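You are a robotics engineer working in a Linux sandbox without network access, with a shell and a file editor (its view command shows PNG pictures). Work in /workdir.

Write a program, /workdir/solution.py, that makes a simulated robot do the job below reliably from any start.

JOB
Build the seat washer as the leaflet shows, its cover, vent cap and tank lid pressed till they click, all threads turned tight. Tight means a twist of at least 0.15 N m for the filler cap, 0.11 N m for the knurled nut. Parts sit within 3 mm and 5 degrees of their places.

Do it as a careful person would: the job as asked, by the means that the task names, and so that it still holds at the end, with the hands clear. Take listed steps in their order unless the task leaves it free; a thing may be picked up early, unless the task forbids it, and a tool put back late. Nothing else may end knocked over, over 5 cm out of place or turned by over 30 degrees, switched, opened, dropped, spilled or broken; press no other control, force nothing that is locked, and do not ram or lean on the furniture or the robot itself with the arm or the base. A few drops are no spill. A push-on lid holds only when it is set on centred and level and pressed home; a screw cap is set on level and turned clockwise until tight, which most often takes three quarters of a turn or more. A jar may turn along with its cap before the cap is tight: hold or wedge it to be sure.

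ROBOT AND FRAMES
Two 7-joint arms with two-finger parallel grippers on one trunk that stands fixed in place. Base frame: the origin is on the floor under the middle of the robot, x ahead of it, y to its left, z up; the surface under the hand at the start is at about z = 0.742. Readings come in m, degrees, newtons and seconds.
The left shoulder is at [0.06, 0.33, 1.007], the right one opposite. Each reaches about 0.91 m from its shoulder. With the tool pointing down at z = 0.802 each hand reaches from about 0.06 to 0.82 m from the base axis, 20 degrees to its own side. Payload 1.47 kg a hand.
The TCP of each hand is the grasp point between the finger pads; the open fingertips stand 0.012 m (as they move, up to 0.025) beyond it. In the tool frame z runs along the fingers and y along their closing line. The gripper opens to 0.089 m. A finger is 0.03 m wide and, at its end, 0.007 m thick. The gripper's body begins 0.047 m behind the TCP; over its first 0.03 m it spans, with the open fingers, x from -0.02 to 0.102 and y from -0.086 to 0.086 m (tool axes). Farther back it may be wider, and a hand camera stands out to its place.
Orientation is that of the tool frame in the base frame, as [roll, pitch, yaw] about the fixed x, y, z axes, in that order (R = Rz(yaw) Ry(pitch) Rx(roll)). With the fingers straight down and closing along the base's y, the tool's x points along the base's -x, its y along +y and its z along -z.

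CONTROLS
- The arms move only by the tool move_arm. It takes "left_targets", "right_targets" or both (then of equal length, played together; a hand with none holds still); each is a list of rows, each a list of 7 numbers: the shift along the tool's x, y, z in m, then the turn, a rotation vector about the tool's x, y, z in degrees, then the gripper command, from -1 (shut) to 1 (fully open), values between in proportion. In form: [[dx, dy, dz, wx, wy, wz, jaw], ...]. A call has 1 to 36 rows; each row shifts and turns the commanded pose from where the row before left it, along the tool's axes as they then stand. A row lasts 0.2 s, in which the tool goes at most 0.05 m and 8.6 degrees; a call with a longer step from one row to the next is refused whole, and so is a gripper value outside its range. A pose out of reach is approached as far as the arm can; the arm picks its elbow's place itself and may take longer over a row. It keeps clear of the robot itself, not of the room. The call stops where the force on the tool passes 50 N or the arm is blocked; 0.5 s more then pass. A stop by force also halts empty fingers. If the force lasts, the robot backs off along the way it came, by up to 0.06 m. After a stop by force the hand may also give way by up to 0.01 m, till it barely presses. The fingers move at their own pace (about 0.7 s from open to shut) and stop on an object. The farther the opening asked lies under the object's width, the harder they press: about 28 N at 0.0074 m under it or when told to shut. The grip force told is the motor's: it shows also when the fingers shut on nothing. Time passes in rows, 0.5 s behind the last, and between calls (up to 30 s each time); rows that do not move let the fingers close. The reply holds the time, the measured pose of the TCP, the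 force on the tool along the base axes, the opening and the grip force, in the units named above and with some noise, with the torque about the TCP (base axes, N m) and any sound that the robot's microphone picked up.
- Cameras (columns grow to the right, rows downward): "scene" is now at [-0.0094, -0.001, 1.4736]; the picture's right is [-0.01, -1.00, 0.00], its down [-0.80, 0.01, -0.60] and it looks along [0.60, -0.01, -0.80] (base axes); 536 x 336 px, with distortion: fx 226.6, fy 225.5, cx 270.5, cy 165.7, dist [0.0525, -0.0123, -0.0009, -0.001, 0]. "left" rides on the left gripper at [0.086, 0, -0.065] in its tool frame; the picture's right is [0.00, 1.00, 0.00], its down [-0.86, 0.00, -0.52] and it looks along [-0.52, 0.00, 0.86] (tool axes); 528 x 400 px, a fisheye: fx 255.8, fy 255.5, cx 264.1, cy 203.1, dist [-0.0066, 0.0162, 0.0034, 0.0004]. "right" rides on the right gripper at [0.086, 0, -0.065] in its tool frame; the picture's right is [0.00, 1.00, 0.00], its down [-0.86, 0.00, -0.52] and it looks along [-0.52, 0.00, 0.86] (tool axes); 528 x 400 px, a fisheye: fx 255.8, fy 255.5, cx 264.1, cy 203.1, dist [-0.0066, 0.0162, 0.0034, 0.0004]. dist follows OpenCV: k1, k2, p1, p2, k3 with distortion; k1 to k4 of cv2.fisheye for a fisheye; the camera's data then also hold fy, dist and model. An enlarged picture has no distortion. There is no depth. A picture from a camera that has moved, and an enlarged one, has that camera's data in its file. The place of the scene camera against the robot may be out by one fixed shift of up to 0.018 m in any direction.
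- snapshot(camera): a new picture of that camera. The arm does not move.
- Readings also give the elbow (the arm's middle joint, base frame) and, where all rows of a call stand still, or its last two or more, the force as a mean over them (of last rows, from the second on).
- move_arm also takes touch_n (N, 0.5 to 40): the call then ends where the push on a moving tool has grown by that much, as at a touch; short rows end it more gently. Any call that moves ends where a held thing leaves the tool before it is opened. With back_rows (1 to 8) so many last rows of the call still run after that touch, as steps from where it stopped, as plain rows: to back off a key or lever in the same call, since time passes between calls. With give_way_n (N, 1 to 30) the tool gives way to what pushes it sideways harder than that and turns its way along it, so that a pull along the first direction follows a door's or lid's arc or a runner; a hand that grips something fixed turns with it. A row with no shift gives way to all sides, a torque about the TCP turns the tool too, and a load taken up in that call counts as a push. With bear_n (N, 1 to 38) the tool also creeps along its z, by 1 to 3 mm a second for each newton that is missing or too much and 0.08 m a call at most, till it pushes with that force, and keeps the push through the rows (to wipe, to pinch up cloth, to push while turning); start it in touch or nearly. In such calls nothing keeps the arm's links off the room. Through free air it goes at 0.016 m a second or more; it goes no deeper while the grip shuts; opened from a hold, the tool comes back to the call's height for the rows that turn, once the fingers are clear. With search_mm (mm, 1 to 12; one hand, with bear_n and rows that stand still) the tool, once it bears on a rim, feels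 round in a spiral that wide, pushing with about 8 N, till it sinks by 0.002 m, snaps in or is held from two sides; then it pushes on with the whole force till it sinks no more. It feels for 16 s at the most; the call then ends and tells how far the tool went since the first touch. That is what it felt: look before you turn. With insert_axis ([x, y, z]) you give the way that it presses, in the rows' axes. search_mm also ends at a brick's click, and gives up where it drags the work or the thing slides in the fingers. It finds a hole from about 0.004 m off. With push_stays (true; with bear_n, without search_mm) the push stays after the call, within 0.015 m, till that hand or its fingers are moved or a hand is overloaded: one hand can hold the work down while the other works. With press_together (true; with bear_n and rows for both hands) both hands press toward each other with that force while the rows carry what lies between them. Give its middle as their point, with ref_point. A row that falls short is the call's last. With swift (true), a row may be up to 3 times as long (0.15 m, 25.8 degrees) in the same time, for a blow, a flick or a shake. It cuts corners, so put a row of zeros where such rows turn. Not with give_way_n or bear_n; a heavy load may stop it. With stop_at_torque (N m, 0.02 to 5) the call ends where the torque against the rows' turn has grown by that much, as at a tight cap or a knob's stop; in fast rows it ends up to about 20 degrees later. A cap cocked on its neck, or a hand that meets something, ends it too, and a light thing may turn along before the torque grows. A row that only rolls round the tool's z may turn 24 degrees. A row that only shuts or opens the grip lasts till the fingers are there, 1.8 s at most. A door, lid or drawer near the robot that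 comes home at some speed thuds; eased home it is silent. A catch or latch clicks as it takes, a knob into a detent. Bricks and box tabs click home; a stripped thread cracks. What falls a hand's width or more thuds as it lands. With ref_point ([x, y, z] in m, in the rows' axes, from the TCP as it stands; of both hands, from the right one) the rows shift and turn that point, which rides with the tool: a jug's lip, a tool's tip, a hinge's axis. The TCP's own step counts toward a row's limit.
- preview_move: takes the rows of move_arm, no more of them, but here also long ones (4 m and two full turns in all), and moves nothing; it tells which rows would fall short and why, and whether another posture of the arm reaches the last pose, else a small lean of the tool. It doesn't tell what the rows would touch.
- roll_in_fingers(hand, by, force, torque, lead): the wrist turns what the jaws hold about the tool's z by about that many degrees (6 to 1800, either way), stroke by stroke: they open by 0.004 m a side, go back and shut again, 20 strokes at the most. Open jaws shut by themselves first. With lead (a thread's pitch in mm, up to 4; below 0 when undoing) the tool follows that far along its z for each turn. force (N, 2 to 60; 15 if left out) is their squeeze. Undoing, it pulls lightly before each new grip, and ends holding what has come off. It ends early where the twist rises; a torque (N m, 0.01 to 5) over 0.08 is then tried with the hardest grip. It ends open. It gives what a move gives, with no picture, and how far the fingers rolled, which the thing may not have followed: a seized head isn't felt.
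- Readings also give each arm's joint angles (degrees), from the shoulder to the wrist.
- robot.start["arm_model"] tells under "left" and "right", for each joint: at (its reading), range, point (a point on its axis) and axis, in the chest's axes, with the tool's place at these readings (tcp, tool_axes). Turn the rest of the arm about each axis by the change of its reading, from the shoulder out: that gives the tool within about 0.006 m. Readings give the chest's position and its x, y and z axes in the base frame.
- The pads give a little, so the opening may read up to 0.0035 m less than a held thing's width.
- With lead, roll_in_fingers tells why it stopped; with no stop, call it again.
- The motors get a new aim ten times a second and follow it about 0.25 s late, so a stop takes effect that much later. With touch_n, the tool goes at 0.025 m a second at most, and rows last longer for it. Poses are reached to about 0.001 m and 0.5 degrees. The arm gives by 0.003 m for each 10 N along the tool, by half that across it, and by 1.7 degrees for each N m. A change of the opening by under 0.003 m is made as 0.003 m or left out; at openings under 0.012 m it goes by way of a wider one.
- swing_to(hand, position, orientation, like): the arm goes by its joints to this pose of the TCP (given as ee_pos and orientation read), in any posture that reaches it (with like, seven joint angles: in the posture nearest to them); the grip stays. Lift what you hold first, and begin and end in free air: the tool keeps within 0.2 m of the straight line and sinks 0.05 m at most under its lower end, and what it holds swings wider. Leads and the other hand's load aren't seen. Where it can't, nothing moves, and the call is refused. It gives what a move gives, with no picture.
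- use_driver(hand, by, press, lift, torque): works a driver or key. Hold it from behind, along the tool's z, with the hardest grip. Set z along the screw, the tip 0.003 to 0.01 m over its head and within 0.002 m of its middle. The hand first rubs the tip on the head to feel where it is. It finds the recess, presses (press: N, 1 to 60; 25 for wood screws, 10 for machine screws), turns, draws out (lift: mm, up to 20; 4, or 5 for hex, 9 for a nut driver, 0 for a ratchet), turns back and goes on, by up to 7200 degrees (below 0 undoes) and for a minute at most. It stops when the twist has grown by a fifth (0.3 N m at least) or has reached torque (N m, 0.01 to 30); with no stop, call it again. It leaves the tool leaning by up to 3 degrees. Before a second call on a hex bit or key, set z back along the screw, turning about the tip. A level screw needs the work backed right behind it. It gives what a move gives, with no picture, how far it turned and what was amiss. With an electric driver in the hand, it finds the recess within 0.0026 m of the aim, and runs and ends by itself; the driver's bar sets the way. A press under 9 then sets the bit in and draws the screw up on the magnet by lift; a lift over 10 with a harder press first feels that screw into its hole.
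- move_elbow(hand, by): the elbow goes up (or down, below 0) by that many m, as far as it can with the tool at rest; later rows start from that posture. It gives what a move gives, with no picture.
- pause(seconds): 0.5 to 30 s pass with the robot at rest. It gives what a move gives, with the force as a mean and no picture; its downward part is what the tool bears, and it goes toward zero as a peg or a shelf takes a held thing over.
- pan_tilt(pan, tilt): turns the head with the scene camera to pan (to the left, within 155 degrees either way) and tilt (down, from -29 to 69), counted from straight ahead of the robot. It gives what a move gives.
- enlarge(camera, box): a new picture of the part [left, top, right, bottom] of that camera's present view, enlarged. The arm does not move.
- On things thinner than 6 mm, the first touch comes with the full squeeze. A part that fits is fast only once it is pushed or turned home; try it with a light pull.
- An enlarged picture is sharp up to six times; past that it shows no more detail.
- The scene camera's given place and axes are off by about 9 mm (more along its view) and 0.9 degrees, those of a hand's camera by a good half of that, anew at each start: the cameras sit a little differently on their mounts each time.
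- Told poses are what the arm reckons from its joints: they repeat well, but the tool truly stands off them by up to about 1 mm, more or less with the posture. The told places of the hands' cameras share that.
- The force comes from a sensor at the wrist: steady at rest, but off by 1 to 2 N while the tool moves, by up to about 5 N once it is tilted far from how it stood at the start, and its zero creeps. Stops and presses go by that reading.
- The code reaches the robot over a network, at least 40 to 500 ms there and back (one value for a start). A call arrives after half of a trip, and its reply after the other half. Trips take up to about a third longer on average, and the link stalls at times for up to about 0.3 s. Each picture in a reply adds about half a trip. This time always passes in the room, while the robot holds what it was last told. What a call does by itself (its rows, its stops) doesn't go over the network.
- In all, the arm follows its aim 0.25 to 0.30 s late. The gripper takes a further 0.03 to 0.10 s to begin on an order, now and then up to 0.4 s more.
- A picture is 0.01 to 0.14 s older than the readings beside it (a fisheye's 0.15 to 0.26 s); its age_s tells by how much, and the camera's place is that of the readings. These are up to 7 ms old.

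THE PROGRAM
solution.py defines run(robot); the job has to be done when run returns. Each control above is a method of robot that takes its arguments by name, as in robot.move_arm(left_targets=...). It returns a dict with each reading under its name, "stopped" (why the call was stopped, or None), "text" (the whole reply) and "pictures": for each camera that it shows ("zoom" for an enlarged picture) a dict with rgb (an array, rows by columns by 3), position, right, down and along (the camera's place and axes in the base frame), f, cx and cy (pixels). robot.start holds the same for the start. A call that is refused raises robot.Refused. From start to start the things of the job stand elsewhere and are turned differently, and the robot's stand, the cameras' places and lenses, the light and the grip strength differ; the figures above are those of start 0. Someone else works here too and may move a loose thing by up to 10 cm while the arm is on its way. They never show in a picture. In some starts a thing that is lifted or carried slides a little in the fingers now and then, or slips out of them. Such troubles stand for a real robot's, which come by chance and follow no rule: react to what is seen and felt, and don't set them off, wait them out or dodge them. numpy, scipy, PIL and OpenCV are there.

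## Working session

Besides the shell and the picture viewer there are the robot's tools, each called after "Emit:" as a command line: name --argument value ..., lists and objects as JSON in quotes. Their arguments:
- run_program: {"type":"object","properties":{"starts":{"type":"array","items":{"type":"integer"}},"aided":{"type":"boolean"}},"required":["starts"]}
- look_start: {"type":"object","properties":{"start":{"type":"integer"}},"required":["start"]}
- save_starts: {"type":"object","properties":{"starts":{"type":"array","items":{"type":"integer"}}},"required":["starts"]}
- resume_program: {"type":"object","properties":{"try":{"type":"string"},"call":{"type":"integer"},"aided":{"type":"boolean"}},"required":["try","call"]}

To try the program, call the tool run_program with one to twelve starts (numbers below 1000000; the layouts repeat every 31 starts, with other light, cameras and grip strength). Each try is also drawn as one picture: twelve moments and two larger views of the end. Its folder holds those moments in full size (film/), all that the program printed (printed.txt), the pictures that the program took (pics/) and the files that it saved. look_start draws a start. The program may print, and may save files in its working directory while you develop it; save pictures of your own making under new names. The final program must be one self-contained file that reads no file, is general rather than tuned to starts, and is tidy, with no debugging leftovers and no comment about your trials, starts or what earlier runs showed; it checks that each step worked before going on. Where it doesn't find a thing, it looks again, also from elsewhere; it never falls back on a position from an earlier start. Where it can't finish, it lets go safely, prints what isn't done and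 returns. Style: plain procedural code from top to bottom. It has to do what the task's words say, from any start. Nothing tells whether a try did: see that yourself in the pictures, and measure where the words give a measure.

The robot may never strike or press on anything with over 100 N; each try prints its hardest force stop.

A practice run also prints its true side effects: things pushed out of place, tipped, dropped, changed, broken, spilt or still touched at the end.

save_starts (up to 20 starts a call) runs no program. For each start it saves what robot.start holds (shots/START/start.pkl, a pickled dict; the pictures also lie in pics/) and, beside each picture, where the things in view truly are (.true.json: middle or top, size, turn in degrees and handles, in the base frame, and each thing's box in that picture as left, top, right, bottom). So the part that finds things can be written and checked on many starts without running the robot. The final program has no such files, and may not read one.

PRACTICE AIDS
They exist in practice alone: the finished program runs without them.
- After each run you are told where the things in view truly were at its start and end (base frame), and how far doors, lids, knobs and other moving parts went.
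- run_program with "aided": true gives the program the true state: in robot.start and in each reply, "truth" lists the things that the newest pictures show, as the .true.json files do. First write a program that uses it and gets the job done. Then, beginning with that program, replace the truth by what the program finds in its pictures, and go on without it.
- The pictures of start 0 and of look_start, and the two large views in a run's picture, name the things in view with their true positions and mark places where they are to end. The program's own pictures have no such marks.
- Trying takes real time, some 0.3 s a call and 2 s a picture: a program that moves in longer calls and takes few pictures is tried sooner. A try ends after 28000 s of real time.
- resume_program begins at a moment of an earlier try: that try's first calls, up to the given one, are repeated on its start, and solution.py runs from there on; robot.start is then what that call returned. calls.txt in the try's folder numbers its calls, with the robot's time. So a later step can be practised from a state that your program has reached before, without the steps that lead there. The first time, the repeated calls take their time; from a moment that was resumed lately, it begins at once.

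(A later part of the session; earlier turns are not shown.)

```bash
cd /workdir; cat src/f_planning.py src/g_handling.py
```

```text
# ---------------------------------------------------------------- planning
# The ways to pinch each kind of part, the best first: its width there, the heights over its foot between which the
# pads touch it, the bearing of the line that the fingers close along (None: any), and how far they squeeze.

Pinch = namedtuple("Pinch", "width low high closing squeeze")
PINCHES = {
    "seal": [Pinch(25.8, 1.2, 8.5, None, 2.8)],
    "boot": [Pinch(42.6, 26, 36, None, 11)],
    "motor": [Pinch(35.6, 35, 54, None, 8)],
    "impeller": [Pinch(46.8, 1.5, 12, None, 8)],
    "nut": [Pinch(21.6, 5, 13, None, 14)],
    "cover": [Pinch(58, 74, 97, None, 8)],
    "foam": [Pinch(43.6, 9, 18, None, 10)],
    "vent": [Pinch(58.4, 4, 21, None, 8)],
    "clean": [Pinch(58.6, 68, 95, 0, 8), Pinch(32, 98, 114, None, 8)],
    "strainer": [Pinch(30.8, 16, 23, None, 6)],
    "cap": [Pinch(41.6, 5, 23, None, 8)],
    "waste": [Pinch(59, 70, 96, 0, 8), Pinch(9, 71, 87, None, 9)],
    "float": [Pinch(29.8, 5, 18, None, 6)],
    "lid": [Pinch(16.3, 14, 27.5, 0, 8), Pinch(52.4, 14, 27.5, 90, 8)],
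    "nozzle": [Pinch(54.2, 62, 80, 0, 8), Pinch(16.3, 62, 80, 90, 8)],
}
LEEWAY = 14           # how much wider than a part the fingers are opened round it
EASY, HARD = 36, 60   # the costs of a plan that needs no second thought, and of one that is a last resort

# A plan takes a part from its start to a goal with one hand; hold is the tool's pose in the part's frame.
Plan = namedtuple("Plan", "cost name hand pinch hold start goal", defaults=[None] * 6)


def hold(pinch, spin, tilt):
    """The tool's pose on a standing part. A tilted pad is set off so that its low corner does the holding."""
    aside = np.clip(0.4 * tilt, -12, 12) * (pinch.high - pinch.low < 15)
    tip = pinch.low + (15 - abs(aside)) * np.sin(np.radians(abs(tilt)))
    middle = (tip + pinch.high) / 2
    depth = (middle - tip) / np.cos(np.radians(tilt))
    return shift(z=middle) @ pointing(spin, tilt) @ shift(aside, 0, depth - fingertip(pinch.width))


def side_hold(pinch, spin, tilt, lean, headroom):
    """The tool's pose on a toppled part, which leans that far and has that much room under the pads."""
    deep = pinch.high - pinch.low > 20
    past, slant = 14 if deep else 5, np.radians(abs(lean - abs(tilt)))
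    lift = max(past * np.cos(slant) + 15.5 * np.sin(slant) + 1.5 - headroom, 0)
    up = turn(-Y * np.sign(tilt) * lean)[:3, 2]
    return (turn(Z * spin) @ shift(*up * lift) @ shift(z=pinch.high - (17 if deep else 5)) @ pointing(0, tilt)
            @ shift(z=past - fingertip(pinch.width)))


def squared(pose, kind):
    """The pose of a part that leans, set upright about its middle; the fingers needn't lean with it."""
    half = SHAPES[kind]["height"] / 2
    return pose if lying(pose) else levelled(pose @ shift(z=half)) @ shift(z=-half)


def room(poses, gap, others):
    """For each pose of the tool, how near the hand comes to the other things."""
    balls = hand_balls(gap)
    points = np.einsum("nij,bj->nbi", poses[:, :3, :3], balls[:, :3]) + poses[:, None, :3, 3]
    nearest = np.full(points.shape[:2], 40.0)
    for model, pose in others:
        local = carry(inverse(pose), points)
        near = ((np.hypot(local[..., 0], local[..., 1]) < model["radius"] + balls[:, 3] + 40)
                & (local[..., 2] < model["height"] + balls[:, 3] + 40))
        gaps = distance(model["solids"], local[near]) - np.broadcast_to(balls[:, 3], near.shape)[near]
        nearest[near] = np.minimum(nearest[near], gaps)
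    over_table = np.where(balls[:, 3] > 5, points[..., 2] - balls[:, 3] - FLOOR, 40)
    return np.minimum(nearest, over_table).min(1)


def trespass(poses):
    """How far the hand stands out over the area of the parts, where it isn't known what stands."""
    balls = hand_balls(60)
    points = np.einsum("nij,bj->nbi", poses[:, :3, :3], balls[:, :3]) + poses[:, None, :3, 3]
    low, high = now["area"]
    beyond = np.maximum(np.maximum(low[1] - points[..., 1], points[..., 1] - high[1]), points[..., 0] - high[0])
    return np.maximum(beyond + balls[:, 3] - 0.5 * np.maximum(points[..., 2] - FLOOR - 150, 0), 0).max(1)


def view_blocked(poses, point, others):
    """For each pose of the tool, whether something stands between its camera and a point."""
    eyes = (poses @ CAMERA_MOUNT)[:, None, :3, 3]
    points = point + (eyes - point) * np.linspace(0.3, 0.9, 7)[:, None]
    return np.min([distance(model["solids"], carry(inverse(pose), points)).min(1) for model, pose in others], 0) < 2


def costs(hand, poses, gap, others, point, rise, ease):
    """How bad each pose of the tool is for working at a point, coming from rise above it; a tilt of ease costs one."""
    reach = np.minimum(spare_reach(hand, poses), spare_reach(hand, raised(poses, rise)))
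    roll, tilt = np.abs(wrist_roll(hand, poses)), np.degrees(np.arccos(np.clip(-poses[:, 2, 2], -1, 1)))
    live = (reach > 4) & (roll < 150) & (np.abs(poses[:, 2, 1]) < 0.2) & (tilt < 76)
    cost = np.where(live, (tilt / ease) ** 2 + (tilt > 2) + (roll / 90) ** 3 + 60 / np.maximum(reach, 1), np.inf)
    if live.any():
        poses = poses[live]
        free = np.min([room(raised(poses, by), gap, others) for by in (0, rise / 2, rise)], 0)
        cost[live] += (np.where(free > 0.5, 60 / (np.maximum(free, 0) + 1), np.inf) + trespass(poses) / 5
                       + 6 * view_blocked(poses, point, others))
    return cost


def cheapest(plans):
    return min(plans, key=lambda plan: plan.cost, default=Plan(np.inf))


def plan_move(name, start, goal, rise, others):
    """Chooses the hand and its hold on a part, and which way round the part is to come to its goal."""
    kind, best = things[name]["kind"], Plan(np.inf)
    start = squared(start, kind)
    if lying(start):
        tilts, ease = (lean_of(start) + lean_of(goal)) / 2 + np.array([0, 15, -15, 30, -25]), 25
    else:
        tilts, ease = range(0, 41, 4), 8.5
    lowest = carry(start, SHAPES[kind]["edges"][:, :3])[:, 2].min()
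    for rank, pinch in enumerate(PINCHES[kind]):
        spins = np.arange(0, 360, 15) if pinch.closing is None else np.array([pinch.closing - 90, pinch.closing + 90])
        matching = (spins[:, None] - spins) % (180 if kind in OBLONG else 1) == 0
        for tilt in [sign * tilt for tilt in tilts for sign in (1, -1) if tilt or sign > 0]:
            if not lying(start) and 2 * (tilt / ease) ** 2 + 8 * rank > best.cost:
                break
            holds = np.array([side_hold(pinch, spin, tilt, lean_of(start), carry(start, Z * pinch.high)[2] - lowest)
                              if lying(start) else hold(pinch, spin, tilt) for spin in spins])
            fits = room(raised(holds, FLOOR + 500), pinch.width + LEEWAY, [(SHAPES[kind], shift(z=FLOOR + 500))]) > 1
            for hand in SIDE:
                taking = costs(hand, start @ holds, pinch.width + LEEWAY + 4, others, carry(start, Z * pinch.high), 40, ease)
                if taking.min() < best.cost:
                    leaving = costs(hand, goal @ holds, pinch.width + 8, others, carry(goal, Z * rise), rise + 8, ease)
                    both = np.where(matching & fits[:, None], taking[:, None] + leaving, np.inf) + 8 * rank
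                    first, last = np.unravel_index(both.argmin(), both.shape)
                    best = cheapest([best, Plan(both.min(), name, hand, pinch, holds[first], start,
                                                goal @ holds[last] @ inverse(holds[first]))])
    return best


def free_places(name, others):
    """A few places among the parts where there is room to set one down, those that both hands reach first."""
    radius, (low, high) = SHAPES[things[name]["kind"]]["radius"], now["area"]
    places = grid(15, (X, 300), (Y, 500)) + (*(low + high) / 2, FLOOR)
    places = places[((places[:, :2] > low + 20 + radius) & (places[:, :2] < high - 20 - radius)).all(1)]
    free = np.min([distance(model["solids"], carry(inverse(pose), places + Z * 15)) for model, pose in others], 0) - radius
    reach = np.array([np.linalg.norm((places - shoulder(hand))[:, :2], axis=1) for hand in SIDE])
    worth = np.minimum(free, 45) - np.maximum(reach.max(0) - 660, 0) / 8 - np.maximum(reach.min(0) - 660, 0)
    chosen = []
    for k in np.argsort(-worth):
        if free[k] > 12 and len(chosen) < 6 and all(np.linalg.norm(places[k] - place) > 50 for place in chosen):
            chosen.append(places[k])
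    return chosen


def plan_relay(name, goal, rise, others, keep_off=()):
    """Plans to set a part down on a free place from which it is easier to take to its goal."""
    kind, start, best = things[name]["kind"], things[name]["pose"], Plan(np.inf)
    rests, upside_down = [turn(Z * yaw) for yaw in ((0, 45, 90, 135) if kind in OBLONG else (0,))], lean_of(start) > 130
    if kind not in OBLONG and (upside_down or kind == "cover" and lying(start)):
        rests += [turn(Z * yaw) @ on_its_side(SHAPES[kind]) for yaw in (120, 180, 240, 60, -60)]
    for place in free_places(name, [*others, *keep_off]):
        for stop in [shift(*place) @ rest for rest in rests]:
            if best.cost > EASY - 6 and (not lying(stop) or clearance(name, stop, others) > 8):
                there = plan_move(name, start, stop, 20, others)
                if there.cost < best.cost:
                    onward = plan_move(name, stop, shift(*place) if upside_down else goal, rise, others)
                    best = cheapest([best, there._replace(cost=max(there.cost, onward.cost))])
    return best


def clearance(name, pose, others):
    points = carry(pose, SHAPES[things[name]["kind"]]["edges"][:, :3])
    return min(distance(model["solids"], carry(inverse(place), points)).min() for model, place in others)


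def plan_part(step, others):
    """Plans to take a step's part to its place, or else to a better start. Returns whether it gets to its place too."""
    goal = place_of(step)
    direct = plan_move(step.name, things[step.name]["pose"], goal, step.entry, others)
    if direct.cost > EASY:
        relay = plan_relay(step.name, goal, step.entry, others)
        if relay.cost < direct.cost - 10:
            return relay, False
    return direct, True


def plan_step(step):
    """The next move toward a step; where its part is hemmed in, that is to set a neighbour aside."""
    plan, final = plan_part(step, bodies(step.name))
    round_it = (shape([tube(90, 0, 100)], [ring(90, 0)]), shift(*middle_of(step.name)[:2], FLOOR))
    for later in STEPS[STEPS.index(step) + 1:]:
        if plan.cost > HARD and later.name in things and np.linalg.norm(middle_of(later.name) - middle_of(step.name)) < 190:
            without = plan_part(step, bodies(step.name, later.name))[0]
            if without.cost < plan.cost - 15:
                aside = plan_relay(later.name, place_of(later), later.entry, bodies(later.name), [round_it])
                if aside.cost < plan.cost - 15:
                    plan, final = aside._replace(cost=max(aside.cost, without.cost)), False
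    if not np.isfinite(plan.cost):
        now["lost"] = step.name
        raise Trouble("no hand can get at it")
    return plan, final
# ---------------------------------------------------------------- handling parts

def place_of(step, like=None):
    """Where a step's part belongs; of the poses that come to the same, the one turned most like another."""
    pose = things[step.parent]["pose"] @ shift(*step.place)
    if like is None:
        return pose
    spin = bearing((inverse(pose) @ like)[:3, 0])
    return pose @ turn(Z * (180 * np.round(spin / 180) if step.name in OBLONG else spin))


def sight_washer(picture, step):
    """Finds afresh what is built so far, and on it the part that carries a step's part. Returns whether it was seen."""
    base = levelled(things["base"]["pose"])
    relocate("base", raised(base, FLOOR - base[2, 3]))
    built = [done for done in STEPS[:STEPS.index(step)] if things[done.name]["fitted"]]
    for done in built:
        things[done.name]["pose"] = place_of(done, things[done.name]["pose"])
    names, base = ["base"] + [done.name for done in built], things["base"]["pose"]
    washer = joined([(body(name)[0], (inverse(base) @ things[name]["pose"])[:3, 3]) for name in names])
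    views, others, slack = [(picture, washer)], bodies(*names), (2, 2, 1, 0.15, 0.15, 0.4)
    _, pose = sweep([picture], washer, [base], grid(0.7, (X, 2.8), (Y, 2.8)), 0.7, others)
    pose, share, count = refine(views, pose, slack, others, expected=base)
    if share < CLEARLY:
        _, moved = sweep([picture], washer, [base @ turn(Z * yaw) for yaw in np.arange(-3, 3.1, 0.75)],
                         grid(1, (X, 10), (Y, 10)), 1, others)
        moved, moved_share, _ = refine(views, moved, slack, others)
        if moved_share > max(share + 0.15, CLEARLY - 0.05):
            pose, share = moved, moved_share
    if DEBUG: note('   washer', round(share, 2), count, dstr(base, pose), pstr(pose)); _mark2(picture, pose)
    if count < 30 or share < PLAINLY:
        return False
    relocate("base", pose)
    if step.parent != "base":
        sight(picture, step.parent, 1.4, (1, 1, 0.2, 0.5, 0.5, 1))
    return True


def sight_loose(picture, name):
    """Finds a loose part exactly. It may stand tilted, or lie the other way round."""
    before = things[name]["pose"]
    share = sight(picture, name, 8, (3, 3, 0.7, 0.2, 0.2, 3), PLAINLY)
    if share < CLEARLY:
        share = sight_askew(picture, name, [before], 4, max(share + 0.1, PLAINLY)) or share
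    if not share:
        now["lost"] = name
        raise Trouble("it isn't where it was")
    if name == "cover" and lying(before) and turn_end_for_end([picture], (3, 3, 0.7, 0.2, 0.2, 3), (2, 1.5, 1, 0.6)):
        raise Trouble("it lies the other way round")


def pick(plan):
    """Takes a part and returns its pose in the tool's frame."""
    name, hand = plan.name, plan.hand
    grasp = plan.start @ plan.hold
    take_turn(hand)
    swing(hand, at_height(hand, grasp, HIGH))
    grip(hand, plan.pinch.width + LEEWAY)
    if keep_track(wide(hand)):
        raise Trouble("something has been moved")
    top = carry(things[name]["pose"], body(name)[0]["edges"][:, :3])[:, 2].max()
    rise = top + 12 - carry(grasp, hand_balls(opening(hand))[:, :3])[:, 2].min()
    go(hand, at_height(hand, grasp, max(OVER_ALL, grasp[2, 3] + rise + 10 - FLOOR)))
    lower(hand, leaned(hand, raised(grasp, rise)))
    sight_loose(look(hand, middle_of(name), 280 if name in OBLONG or lying(plan.start) else 200), name)
    grasp = squared(things[name]["pose"], things[name]["kind"]) @ plan.hold
    lower(hand, raised(grasp, min(rise - 3, 40)), grasp)
    take_hold(hand, plan.pinch)
    now["held"] = plan._replace(start=things[name]["pose"])
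    seen = inverse(tool(hand)) @ things[name]["pose"]
    in_hand = turn(Y * turn_of(seen @ plan.hold)[1]) @ inverse(plan.hold)
    middle = carry(plan.hold, Z * fingertip(plan.pinch.width))
    in_hand[:3, 3] += (carry(seen, middle) - carry(in_hand, middle)) * (1, 0, 1)
    now["in hand"] = in_hand


def held_pose():
    return tool(now["held"].hand) @ now["in hand"]


def tool_for(pose):
    """The pose of the tool that has the held part in this pose."""
    return pose @ inverse(now["in hand"])


def convey(goal):
    """Carries the held part over whatever stands near its way, and lowers it to the goal."""
    name, hand = now["held"].name, now["held"].hand
    start, end = tool(hand), tool_for(goal)
    track = np.linspace(start[:2, 3], end[:2, 3], 12)
    tops = [carry(pose, model["edges"][:, :3])[:, 2].max() for model, pose in bodies(name)
            if np.linalg.norm(track - pose[:2, 3], axis=1).min() < model["radius"] + 130]
    hangs = max(pose[2, 3] - carry(pose @ now["in hand"], body(name)[0]["edges"][:, :3])[:, 2].min() for pose in (start, end))
    level = max(max(tops, default=FLOOR) + 20 + max(hangs, 30), start[2, 3] + 30, end[2, 3] + 20)
    go(hand, leaned(hand, raised(start, 30)), step=15, within=99)
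    go(hand, leaned(hand, raised(start, level - start[2, 3])), leaned(hand, raised(end, level - end[2, 3])), within=99)
    go(hand, end, step=5, touch_n=5)


def see_held(picture):
    """Notes how the held part sits in the fingers now."""
    name = now["held"].name
    share = sight_held(picture, name, now["in hand"])
    now["in hand"] = inverse(picture["tool"]) @ things[name]["pose"]
    return share


def within_room(pose, rise):
    """Whether the hand can bring the held part down into a pose, as it sits in the fingers."""
    held, poses = now["held"], np.array([tool_for(raised(pose, by)) for by in (0, rise)])
    return spare_reach(held.hand, poses).min() > -1 and room(poses, held.pinch.width, bodies(held.name)).min() > -1


def press(hand, axis, force, rows, **options):
    now["told"][hand] = None
    return call("move_arm", **{hand + "_targets": [row(hand)] * int(np.clip(rows, 6, 36))}, bear_n=force,
                insert_axis=(axis @ tool(hand)[:3, :3]).tolist(), **options)


def let_go(hand, pinch):
    now["held"] = None
    grip(hand, pinch.width + 8)
    go(hand, leaned(hand, raised(tool(hand), min(pinch.high - pinch.low + 15, 40))), step=12, within=99)


def set_down(pose):
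    """Sets the held part down on the table."""
    held = now["held"]
    convey(raised(pose, 30))
    see_held(look(held.hand, carry(held_pose(), Z * held.pinch.high), 280))
    go(held.hand, tool_for(raised(pose, 16 if lying(held.start) else 8)), step=15)
    move(held.hand, tool_for(raised(pose, -5)), step=2, touch_n=2.5)
    things[held.name]["pose"] = pose
    let_go(held.hand, held.pinch)


def height_over(seat, pose):
    return (inverse(seat) @ pose)[2, 3]


def ease_in(step, seat):
    """Lowers a soft part, which a push would turn in the fingers, into the mouth of its place.

    Where it meets the rim, it is lifted and tried a little to one side. Returns the seat as the hand felt it, if it did.
    """
    hand = now["held"].hand
    for aside in ((0, 0), (1.3, 0), (-1.3, 0), (0, 1.5), (0, -1.5), (2.6, 0), (-2.6, 0)):
        mouth = shift(*tool(hand)[:3, :2] @ aside * (1, 1, 0)) @ seat
        go(hand, tool_for(mouth @ shift(z=step.entry + 2)))
        move(hand, tool_for(mouth @ shift(z=step.entry - 6)), step=1, rest=1, touch_n=2.5)
        if height_over(seat, held_pose()) < step.entry - 4.5:
            return mouth
    return None


def line_up(step):
    """Looks at the held part and at its place, and returns the pose in which it will sit there."""
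    picture = look(now["held"].hand, carry(place_of(step), Z * (step.entry + 15)), 300)
    things[step.name]["pose"] = held_pose()
    if not sight_washer(picture, step):
        now["lost"] = "base"
        raise Trouble("the base isn't where it was")
    if see_held(picture) < FOUND:
        raise Trouble("it doesn't sit in the fingers as it should")
    seat = place_of(step, held_pose())
    if not within_room(seat, step.entry):
        raise Trouble("it has slid too far in the fingers")
    return seat


def settle(step, feel):
    """Lowers the held part into its place, feeling round for the way in if need be. Returns whether it went in."""
    hand, seat = now["held"].hand, line_up(step)
    now["heard"] = ""
    if kind_of(step.name) in SOFT:
        felt = ease_in(step, seat)
        seat = seat if felt is None else felt
    else:
        go(hand, tool_for(seat @ shift(z=step.entry + 2)))
    move(hand, tool_for(seat @ shift(z=step.rest - 3)), step=4, touch_n=3)
    for options in ({}, {"search_mm": feel}):
        press(hand, -seat[:3, 2], step.push, 6 + (height_over(seat, held_pose()) - step.rest) / 2, **options)
        if not holding(hand, now["held"].pinch):
            raise Trouble("it slipped out of the fingers")
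        if height_over(seat, held_pose()) < step.rest + min(4, (step.entry - step.rest) / 2):
            things[step.name]["pose"] = seat @ shift(z=step.rest)
            return True
    go(hand, tool_for(seat @ shift(z=step.entry + 8)), step=10)
    return False


def sits_right(step, highest):
    """Whether a step's part is thought to sit level in its place, no higher over it than that."""
    pose = things[step.name]["pose"]
    off = inverse(place_of(step, pose)) @ pose
    return np.hypot(*off[:2, 3]) < 4 and -5 < off[2, 3] < highest + 3.5 and np.linalg.norm(turn_of(off)) < 5


def check_seated(step, hand, highest):
    """Looks whether a part sits in its place, no higher over it than that. If not, it counts as loose unless it is fast."""
    name = step.name
    picture = look(hand, middle_of(name), 300)
    sight_washer(picture, step)
    seat = place_of(step, things[name]["pose"])
    things[name]["pose"] = seat @ shift(z=highest)
    share = sight(picture, name, 1.4, (0.7, 0.7, 2, 2, 2, 1))
    if share < 0.85:
        share = sight_askew(picture, name, [seat], min(step.entry, 30), share + 0.1) or share
    if DEBUG: note('   seated', name, round(share, 2), dstr(seat, things[name]["pose"]))
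    right = share > 0 and sits_right(step, highest)
    things[name]["fitted"] = right or now["fast"] == name
    if not share:
        now["lost"] = name
    if not right:
        raise Trouble("it doesn't sit right")


def put_on(step):
    """Fetches a step's part and sets it in its place."""
    for _ in range(4):
        plan, final = plan_step(step)
        pick(plan)
        if final:
            break
        set_down(plan.goal)
    else:
        raise Trouble("no hand can get it there")
    convey(place_of(step, plan.goal) @ shift(z=step.entry + 8))
    if not any(settle(step, feel) for feel in (3, 4, 5)):
        raise Trouble("it doesn't go in")
    if "snap" in now["heard"] and step.fastening == "click":
        now["fast"] = step.name
    let_go(plan.hand, plan.pinch)
    check_seated(step, plan.hand, step.rest)
```

```bash
cd /workdir; cat src/h_threads.py src/i_main.py; cat dev.py; cat build.py
```

```text
# ---------------------------------------------------------------- making parts fast

# For each part that clicks: the opening of the fingers whose tips press on it, and the height at which they do.
CLICKS = {"cover": (42, 104), "vent": (30, 22), "lid": (4, 27.6)}
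# For each thread: its pitch, and the twist to turn it to, which lies well over the one asked for.
THREADS = {"nut": (1.0, 0.15), "cap": (3.0, 0.21)}


def come_over(step, hand, pose, rise, gap):
    """Brings the hand over a pose in the frame of a fitted part, and looks where that part is exactly."""
    goal = leaned(hand, raised(things[step.name]["pose"] @ pose, rise))
    if np.linalg.norm((tool(hand) - goal)[:2, 3]) > 30 or angle_between(tool(hand)[:3, 2], goal[:3, 2]) > 15:
        swing(hand, at_height(hand, goal, HIGH))
    go(hand, goal)
    grip(hand, gap)
    check_seated(step, hand, step.rest)


def click(step):
    """Presses a part home with the fingertips."""
    name, (gap, top) = step.name, CLICKS[step.name]
    presses = np.array([shift(z=top) @ pointing(spin, tilt) @ shift(np.clip(3.5 * tilt, -14, 14), 0, -fingertip(gap))
                        for spin in range(0, 360, 15) for tilt in range(-16, 17, 4)])
    poses = things[name]["pose"] @ presses
    cost = {hand: costs(hand, poses, gap, bodies(name), poses[0, :3, 3], 30, 4) + [miss(hand, pose) / 60 for pose in poses]
            for hand in SIDE}
    hand = min(SIDE, key=lambda hand: cost[hand].min())
    if not np.isfinite(cost[hand].min()):
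        raise Trouble("no hand can press it")
    chosen = presses[cost[hand].argmin()]
    take_turn(hand)
    come_over(step, hand, chosen, 30, gap)
    on_it = things[name]["pose"] @ chosen
    go(hand, raised(on_it, 6), step=12)
    if not move(hand, raised(on_it, -7), step=2, touch_n=4)["stopped"]:
        raise Trouble("the fingertips missed it")
    for force in (22, 30, 38):
        press(hand, -Z, force, 8)
        if "snap" in now["heard"]:
            break
    if "snap" in now["heard"]:
        now["fast"] = name
    go(hand, raised(on_it, 30), step=12)
    if now["fast"] != name:
        things[name]["fitted"] = False
        raise Trouble("it doesn't click")


def strokes_for(name, hand, others, most):
    """The longest clockwise run of holds, 10 degrees apart, in which the hand can turn a part where it sits."""
    pose, pinch, best = things[name]["pose"], PINCHES[name][0], []
    facing = outward(hand, pose @ hold(pinch, 0, 0)) - bearing(pose[:3, 0])
    for tilt in range(0, 21, 4):
        holds = np.array([hold(pinch, facing + roll, tilt) for roll in range(140, -141, -10)])
        good = (spare_reach(hand, raised(pose @ holds, 8)) > 5) & (room(pose @ holds, pinch.width + 8, others) > 1)
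        for first in sorted(range(len(good)), key=lambda k: abs(k + most / 2 - len(good) / 2)):
            count = np.argmin(np.r_[good[first:first + most], False])
            if count > len(best) + 1:
                best = holds[first:first + count]
    return best


def arc(hand, name, end):
    """Poses that lead the hand round a part's axis to the end pose."""
    middle, start = things[name]["pose"], tool(hand)
    roll = roll_between(hand, start, end)
    unrolled = turn(-middle[:3, 2] * roll, middle[:3, 3]) @ end
    shares = np.linspace(0, 1, int(abs(roll) / 19.5) + 2)[1:]
    return [turn(middle[:3, 2] * roll * k, middle[:3, 3]) @ between(hand, start, unrolled, k) for k in shares]


def come_round(step, hand, holds):
    """Brings the open fingers down round a part that sits on its thread."""
    if len(holds) < 4:
        raise Trouble("there is no room to turn it")
    come_over(step, hand, holds[0], 30, PINCHES[step.name][0].width + 8)
    pose = things[step.name]["pose"] @ holds[0]
    go(hand, leaned(hand, raised(pose, 22)), step=12)
    lower(hand, pose)


def stroke(step, hand, holds, **options):
    """Rolls back round a part, grips it, turns it through the holds and lets go.

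    Returns after how many degrees the turn was stopped, if it was.
    """
    name, pinch = step.name, PINCHES[step.name][0]
    start = things[name]["pose"]
    move(hand, *arc(hand, name, start @ holds[0]), bend=21, rest=2, swift=True)
    go(hand, start @ holds[0])
    grip(hand, pinch.width - pinch.squeeze)
    if not holding(hand, pinch):
        raise Trouble("the fingers missed it")
    lead = np.clip(height_over(place_of(step), start), 0, THREADS[name][0] * (len(holds) - 1) / 36)
    stopped = move(hand, *arc(hand, name, start @ shift(z=-lead) @ holds[-1]), **options)["stopped"]
    turned = abs(roll_between(hand, start @ holds[0], tool(hand)))
    things[name]["pose"] = start @ shift(z=-min(lead, THREADS[name][0] * turned / 360))
    grip(hand, pinch.width + 8)
    return turned if stopped else None


def steady_motor(hand):
    """Pinches the impeller from the side with the other hand, so that the motor can't turn along with the nut.

    Returns the holds in which this hand can turn the nut beside it.
    """
    helper, impeller, pinch = other(hand), things["impeller"]["pose"], PINCHES["impeller"][0]
    toward = bearing(shoulder(helper) - impeller[:3, 3]) - bearing(impeller[:3, 0])
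    best = (-np.inf, None, [])
    for aside in range(-60, 61, 10):
        for tilt in (50, 55, 60):
            pose = impeller @ shift(z=4) @ pointing(toward + aside, -tilt) @ shift(12.5, 0, 7 - fingertip(pinch.width))
            free = room(np.array([raised(pose, by) for by in (0, 30, 60)]), pinch.width + LEEWAY, bodies("impeller", "nut")).min()
            if free > 2:
                holds = strokes_for("nut", hand, bodies("nut") + [(hand_shape(pinch.width), pose)], 6)
                merit = 3 * len(holds) - 40 / free - abs(aside) / 20 - abs(tilt - 55) / 5
                if merit > best[0]:
                    best = (merit, pose, holds)
    _, pose, holds = best
    if len(holds) < 4:
        raise Trouble("there is no room to hold the motor")
    take_turn(helper)
    swing(helper, raised(pose, 170))
    grip(helper, pinch.width + LEEWAY)
    go(helper, raised(pose, 35))
    lower(helper, pose)
    take_hold(helper, pinch)
    return holds


def screw(step):
    """Turns a part that rests on the start of its thread down until it is tight."""
    name, pinch, (pitch, torque) = step.name, PINCHES[step.name][0], THREADS[step.name]
    hand = max(SIDE, key=lambda hand: spare_reach(hand, place_of(step) @ hold(pinch, 0, 0)))
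    take_turn(hand)
    holds = strokes_for(name, hand, bodies(name), 29 if name == "nut" else 14)
    come_round(step, hand, holds)
    now["fast"] = name
    if name == "nut":
        turns = np.clip(height_over(place_of(step), things[name]["pose"]) + 2, 0, step.rest + 1) / pitch
        for _ in range(int(np.ceil(turns * 36 / (len(holds) - 1)))):
            stroke(step, hand, holds, bend=21, rest=1, swift=True)
        let_go(hand, pinch)
        holds = steady_motor(hand)
        come_round(step, hand, holds)
    before = None
    for _ in range(40):
        stop = stroke(step, hand, holds, bend=4, stop_at_torque=torque)
        if before is not None and stop is not None and stop < 30:
            break
        before = stop
    else:
        raise Trouble("it doesn't get tight")
    let_go(hand, pinch)
    check_seated(step, hand, 0)
    if name == "nut":
        park(hand)
        let_go(other(hand), PINCHES["impeller"][0])
# ---------------------------------------------------------------- the job

def clear_hands():
    """Puts down what is held and takes both hands up."""
    held = now["held"]
    if held and holding(held.hand, held.pinch):
        places = [shift(*place) @ turn(Z * bearing(held_pose()[:3, 0])) for place in free_places(held.name, bodies(held.name))]
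        on_table = lying(held.start) or held.start[2, 3] < FLOOR + 8
        set_down(next((pose for pose in [held.start] * int(on_table) + places if within_room(pose, 30)), held.start))
    elif held:
        things[held.name]["pose"] = shift(*held_pose()[:2, 3], FLOOR)
        now.update(held=None, lost=held.name)
    for hand in sorted(SIDE, key=lambda hand: -tool(hand)[2, 3]):
        if now["reply"][hand + "_grasp_force"] > 0.5:
            grip(hand, opening(hand) + 10)
        withdraw(hand)


def fit(step):
    """Does one step of the leaflet, starting it afresh when something goes wrong."""
    for attempt in range(7):
        try:
            clear_hands()
            for name in (now["lost"], None if step.name in things else step.name):
                if name:
                    seek(name)
                if name == step.name:
                    things[name]["fitted"] = now["fast"] == name or sits_right(step, step.rest)
            now["lost"] = None
            if not things[step.name]["fitted"]:
                put_on(step)
            if step.fastening == "click":
                click(step)
            if step.fastening == "thread":
                screw(step)
            return
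        except (Trouble, now["robot"].Refused) as trouble:
            print(f"{step.name}: {trouble}")
    raise Trouble(f"the {step.name} can't be fitted")


def run(robot):
    things.clear()
    now.update(robot=robot, reply=robot.start, mount={}, told={},
               asked=dict.fromkeys(SIDE, FULLY_OPEN), held=None, lost=None, fast=None, heard="")
    to_do = list(STEPS)
    try:
        for hand in SIDE:
            calibrate(hand)
        survey()
        while to_do:
            fit(to_do[0])
            to_do.pop(0)
    except (Trouble, robot.Refused) as trouble:
        print(f"Giving up: {trouble}.")
    try:
        clear_hands()
        for hand in SIDE:
            park(hand)
    except (Trouble, robot.Refused) as trouble:
        print(f"The hands aren't parked: {trouble}.")
    print("Not done: " + ", ".join(step.name for step in to_do) if to_do else "The seat washer is built.")

# ================================================================ development hooks
import pickle, time, base64, traceback, os
np.set_printoptions(precision=2, suppress=True, linewidth=170)
DEV = {"calls": 0, "pics": 0, "truth": {}, "items": {}}
LOG = open("log.txt", "w")
def note(*a):
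    LOG.write(' '.join(map(str, a)) + '\n'); LOG.flush()
def pstr(T): return '%s tilt %.1f yaw %.1f' % (T[:3, 3].round(2), angle_between(T[:3, 2], Z), bearing(T[:3, 0]))
def dstr(a, b):
    d = inverse(a) @ b
    return 'd%s r%s' % ((b - a)[:3, 3].round(2), turn_of(b @ inverse(a)).round(2))
_call = call
def call(control, **k):
    DEV["calls"] += 1
    try:
        r = _call(control, **k)
    except Exception as e:
        note('#%d' % DEV["calls"], control, 'REFUSED', e); raise
    if r.get("truth"): DEV["truth"] = r["truth"]
    if "clock" in r:
        h = k.get("hand") or ("left" if "left_targets" in k else "right" if "right_targets" in k else DEV.get("hand", "left"))
        DEV["hand"] = h
        opts = {a: (np.round(b, 2).tolist() if isinstance(b, list) else b) for a, b in k.items() if a not in ("hand", "position", "orientation", "like") and not a.endswith("_targets")}
        extra = {a: b for a, b in r.items() if a not in DEV["keys"] and "joints allow" not in a and not a.startswith("stopped") and "mean force" not in a}
        note('#%d' % DEV["calls"], '%.0fs' % r["clock"], control[:5], h[0].upper(), len(k.get(h + "_targets", "")), opts or '', (np.array(r[h + "_ee_pos"]) * 1000).round(1).tolist(),
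             'F', r[h + "_contact_force"], 'Tz', r[h + "_wrist_torque"][2], 'g %.1f' % (r[h + "_finger_gap"] * 1000), r[h + "_grasp_force"],
             ('J%s' % np.round(r[h + "_joint angles"]).astype(int).tolist()) if len(k.get(h + "_targets", "123456789")) > 8 and control != "pause" else '', (r["stopped"] or '').replace("the force on the tool changed by as much as was asked","TOUCH").split("; the commanded")[0], extra or '')
    return r
_enlarged = enlarged
def enlarged(hand, box, rows=None):
    p = _enlarged(hand, box, rows); DEV["pics"] += 1; p["id"] = DEV["calls"]; p["hand"] = hand
    ok, png = cv2.imencode('.png', p["rgb"])
    pickle.dump(dict({k: v for k, v in p.items() if k not in ("tone", "fields", "noise", "rgb")}, png=png, things=pickle.loads(pickle.dumps(things)), truth=DEV["truth"],
                     now=plain_now()), open("p%04d.pkl" % p["id"], "wb"))
    note('#%d' % DEV["calls"], 'picture', hand)
    return p
def plain_now():
    d = {k: v for k, v in now.items() if k not in ("robot", "reply")}
    if d.get("held"): d["held"] = tuple(tuple(x) if isinstance(x, tuple) else x for x in d["held"])
    return d
def _mark(picture, name):
    if "id" in picture:
        with open("p%04d.pkl" % picture["id"], "ab") as f: pickle.dump((name, things[name]["pose"]), f)
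def _mark2(picture, pose):
    if "id" in picture:
        with open("p%04d.pkl" % picture["id"], "ab") as f: pickle.dump(("base", pose), f)
_askew = sight_askew
def sight_askew(picture, name, *a, **k):
    s = _askew(picture, name, *a, **k); note('   askew', name, round(s, 2), pstr(things[name]["pose"])); _mark(picture, name); return s
_sight = sight
def sight(picture, name, *a, **k):
    before = things[name]["pose"]; s = _sight(picture, name, *a, **k)
    note('   sight', name, s if not isinstance(s, float) else round(s, 2), dstr(before, things[name]["pose"]), pstr(things[name]["pose"])); _mark(picture, name)
    return s
_sight_held = sight_held
def sight_held(picture, name, in_hand, *a, **k):
    s = _sight_held(picture, name, in_hand, *a, **k); d = inverse(picture["tool"]) @ things[name]["pose"]
    note('   held', name, s if not isinstance(s, float) else round(s, 2), dstr(in_hand, d)); _mark(picture, name)
    return s
def checkpoint(tag, **extra):
    note('=== checkpoint', tag, 'call', DEV["calls"])
    pickle.dump(dict(now=plain_now(), things=things, calls=DEV["calls"], extra=extra), open("state_%s.pkl" % tag.replace(' ', '_'), "wb"))
def dev_begin(robot):
    DEV["keys"] = set(robot.start) | {"truth", "taken"}
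    DEV["keys"] = {k for k in DEV["keys"] if k.startswith(("left_", "right_", "chest", "head")) or k in ("stopped", "text", "clock", "pictures", "arm_model", "truth")}
    if RESUME:
        s = pickle.loads(base64.b64decode(RESUME)); now.update(s["now"]); things.update(s["things"]); DEV["calls"] = s["calls"]
        now.update(robot=robot, reply=robot.start)
        if now["held"]: now["held"] = Plan(*now["held"])._replace(pinch=Pinch(*now["held"][3]))
        return s["extra"]
TRUE = {"washer base": "base", "clean tank": "clean", "strainer": "strainer", "waste tank": "waste", "float": "float", "motor boot": "boot", "motor": "motor", "impeller": "impeller",
        "foam filter": "foam", "brush nozzle": "nozzle", "filler cap": "cap", "tank lid": "lid", "knurled nut": "nut", "motor cover": "cover", "tank seal": "seal", "vent cap": "vent"}

DEBUG = True
def true_of(kind, near):
    c = [t for t in DEV["truth"] if TRUE.get(t["name"]) == kind]
    return min(c, key=lambda t: np.linalg.norm(np.array(t["centre"]) * 1000 - near)) if c else None
def true_note(name):
    t = true_of(things[name]["kind"], middle_of(name))
    if t: note('      true-minus-mine', name, (np.array(t["centre"]) * 1000 - middle_of(name)).round(1), 'true', t["centre"], 'tilt', t["tilt"], 'yaw', t["yaw"])
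def _wrap(fname, before=None, after=None):
    f = globals()[fname]
    def g(*a, **k):
        if before: before(*a, **k)
        r = f(*a, **k)
        if after: after(r, *a, **k)
        return r
    globals()[fname] = g
def _plan_note(r, step):
    p, final = r
    note('PLAN', p.name, 'final' if final else 'RELAY', '%.0f' % p.cost, p.hand, 'pinch', p.pinch.width, 'tilt %.0f' % angle_between(p.hold[:3, 2], -Z), 'from', p.start[:3, 3].round(), 'roll %.0f' % wrist_roll(p.hand, p.start @ p.hold), 'to', p.goal[:3, 3].round(), 'roll %.0f' % wrist_roll(p.hand, p.goal @ p.hold))
_wrap('plan_step', after=_plan_note)
_wrap('fit', before=lambda step: checkpoint(step.name, first=STEPS.index(step)))
_wrap('search', after=lambda r, P, kind, *a: note('   search', kind, len(P), '%.2f' % r[0], '' if r[1] is None else pstr(r[1])))
_wrap('see_held', after=lambda r, p: true_note(now["held"].name))
_wrap('sight_loose', after=lambda r, p, name: true_note(name))
_wrap('check_seated', after=lambda r, step, *a: true_note(step.name))
_wrap('press', after=lambda r, *a, **k: now["held"] and note('   pressed', now["held"].name, [dstr(place_of(s, held_pose()), held_pose()) for s in STEPS if s.name == now["held"].name]))
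_wrap('stroke', after=lambda r, *a, **k: note('   stroke', r))
_wrap('calibrate', after=lambda r, h: note('mount', h, dstr(CAMERA_MOUNT, now["mount"][h])))
_wrap('search_fallen', after=lambda r, P, kind, middle, *a: note('   fallen', kind, middle.round(), '%.2f' % r[0], '' if r[1] is None else pstr(r[1])))
_wrap('seek', before=lambda name: note('SEEK', name), after=lambda r, name: (note('   sought', name, pstr(things[name]["pose"])), true_note(name)))
_wrap('ease_in', after=lambda r, step, seat: note('   eased', step.name, None if r is None else dstr(seat, r)))
_print = print
def print(*a):
    _print(*a); note('!!!', *a)
_run = run
def run(robot):
    try:
        extra = dev_begin(robot)
        if not RESUME: return _run(robot)
        for step in STEPS[extra["first"]:LAST]: fit(step)
        clear_hands()
    except Exception as e:
        note(traceback.format_exc()); _print('CRASH', repr(e)[:200])
LAST = 99
"""build.py [exp.py|-] [run_dir tag]   (no arguments: the final program)"""
import glob,sys,base64,pickle
src='\n\n'.join(open(f).read().rstrip('\n')+'\n' for f in sorted(glob.glob('/workdir/src/[a-z]_*.py')))
if len(sys.argv)>1:
    st=None
    if len(sys.argv)>3:
        raw=open(f'/workdir/runs/{sys.argv[2]}/state_{sys.argv[3]}.pkl','rb').read();d=pickle.loads(raw);d['calls']=int(sys.argv[4]) if len(sys.argv)>4 else d['calls'];raw=pickle.dumps(d);st=base64.b64encode(raw).decode();print('resume at call',pickle.loads(raw)['calls'])
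    src+='\nRESUME=%r\n'%st+open('/workdir/dev.py').read()
    if sys.argv[1]!='-': src+=open(sys.argv[1]).read()
else:
    src=''.join(l for l in src.splitlines(True) if 'if DEBUG:' not in l)
compile(src,'solution.py','exec');open('/workdir/solution.py','w').write(src);print(src.count('\n'),'lines')
```

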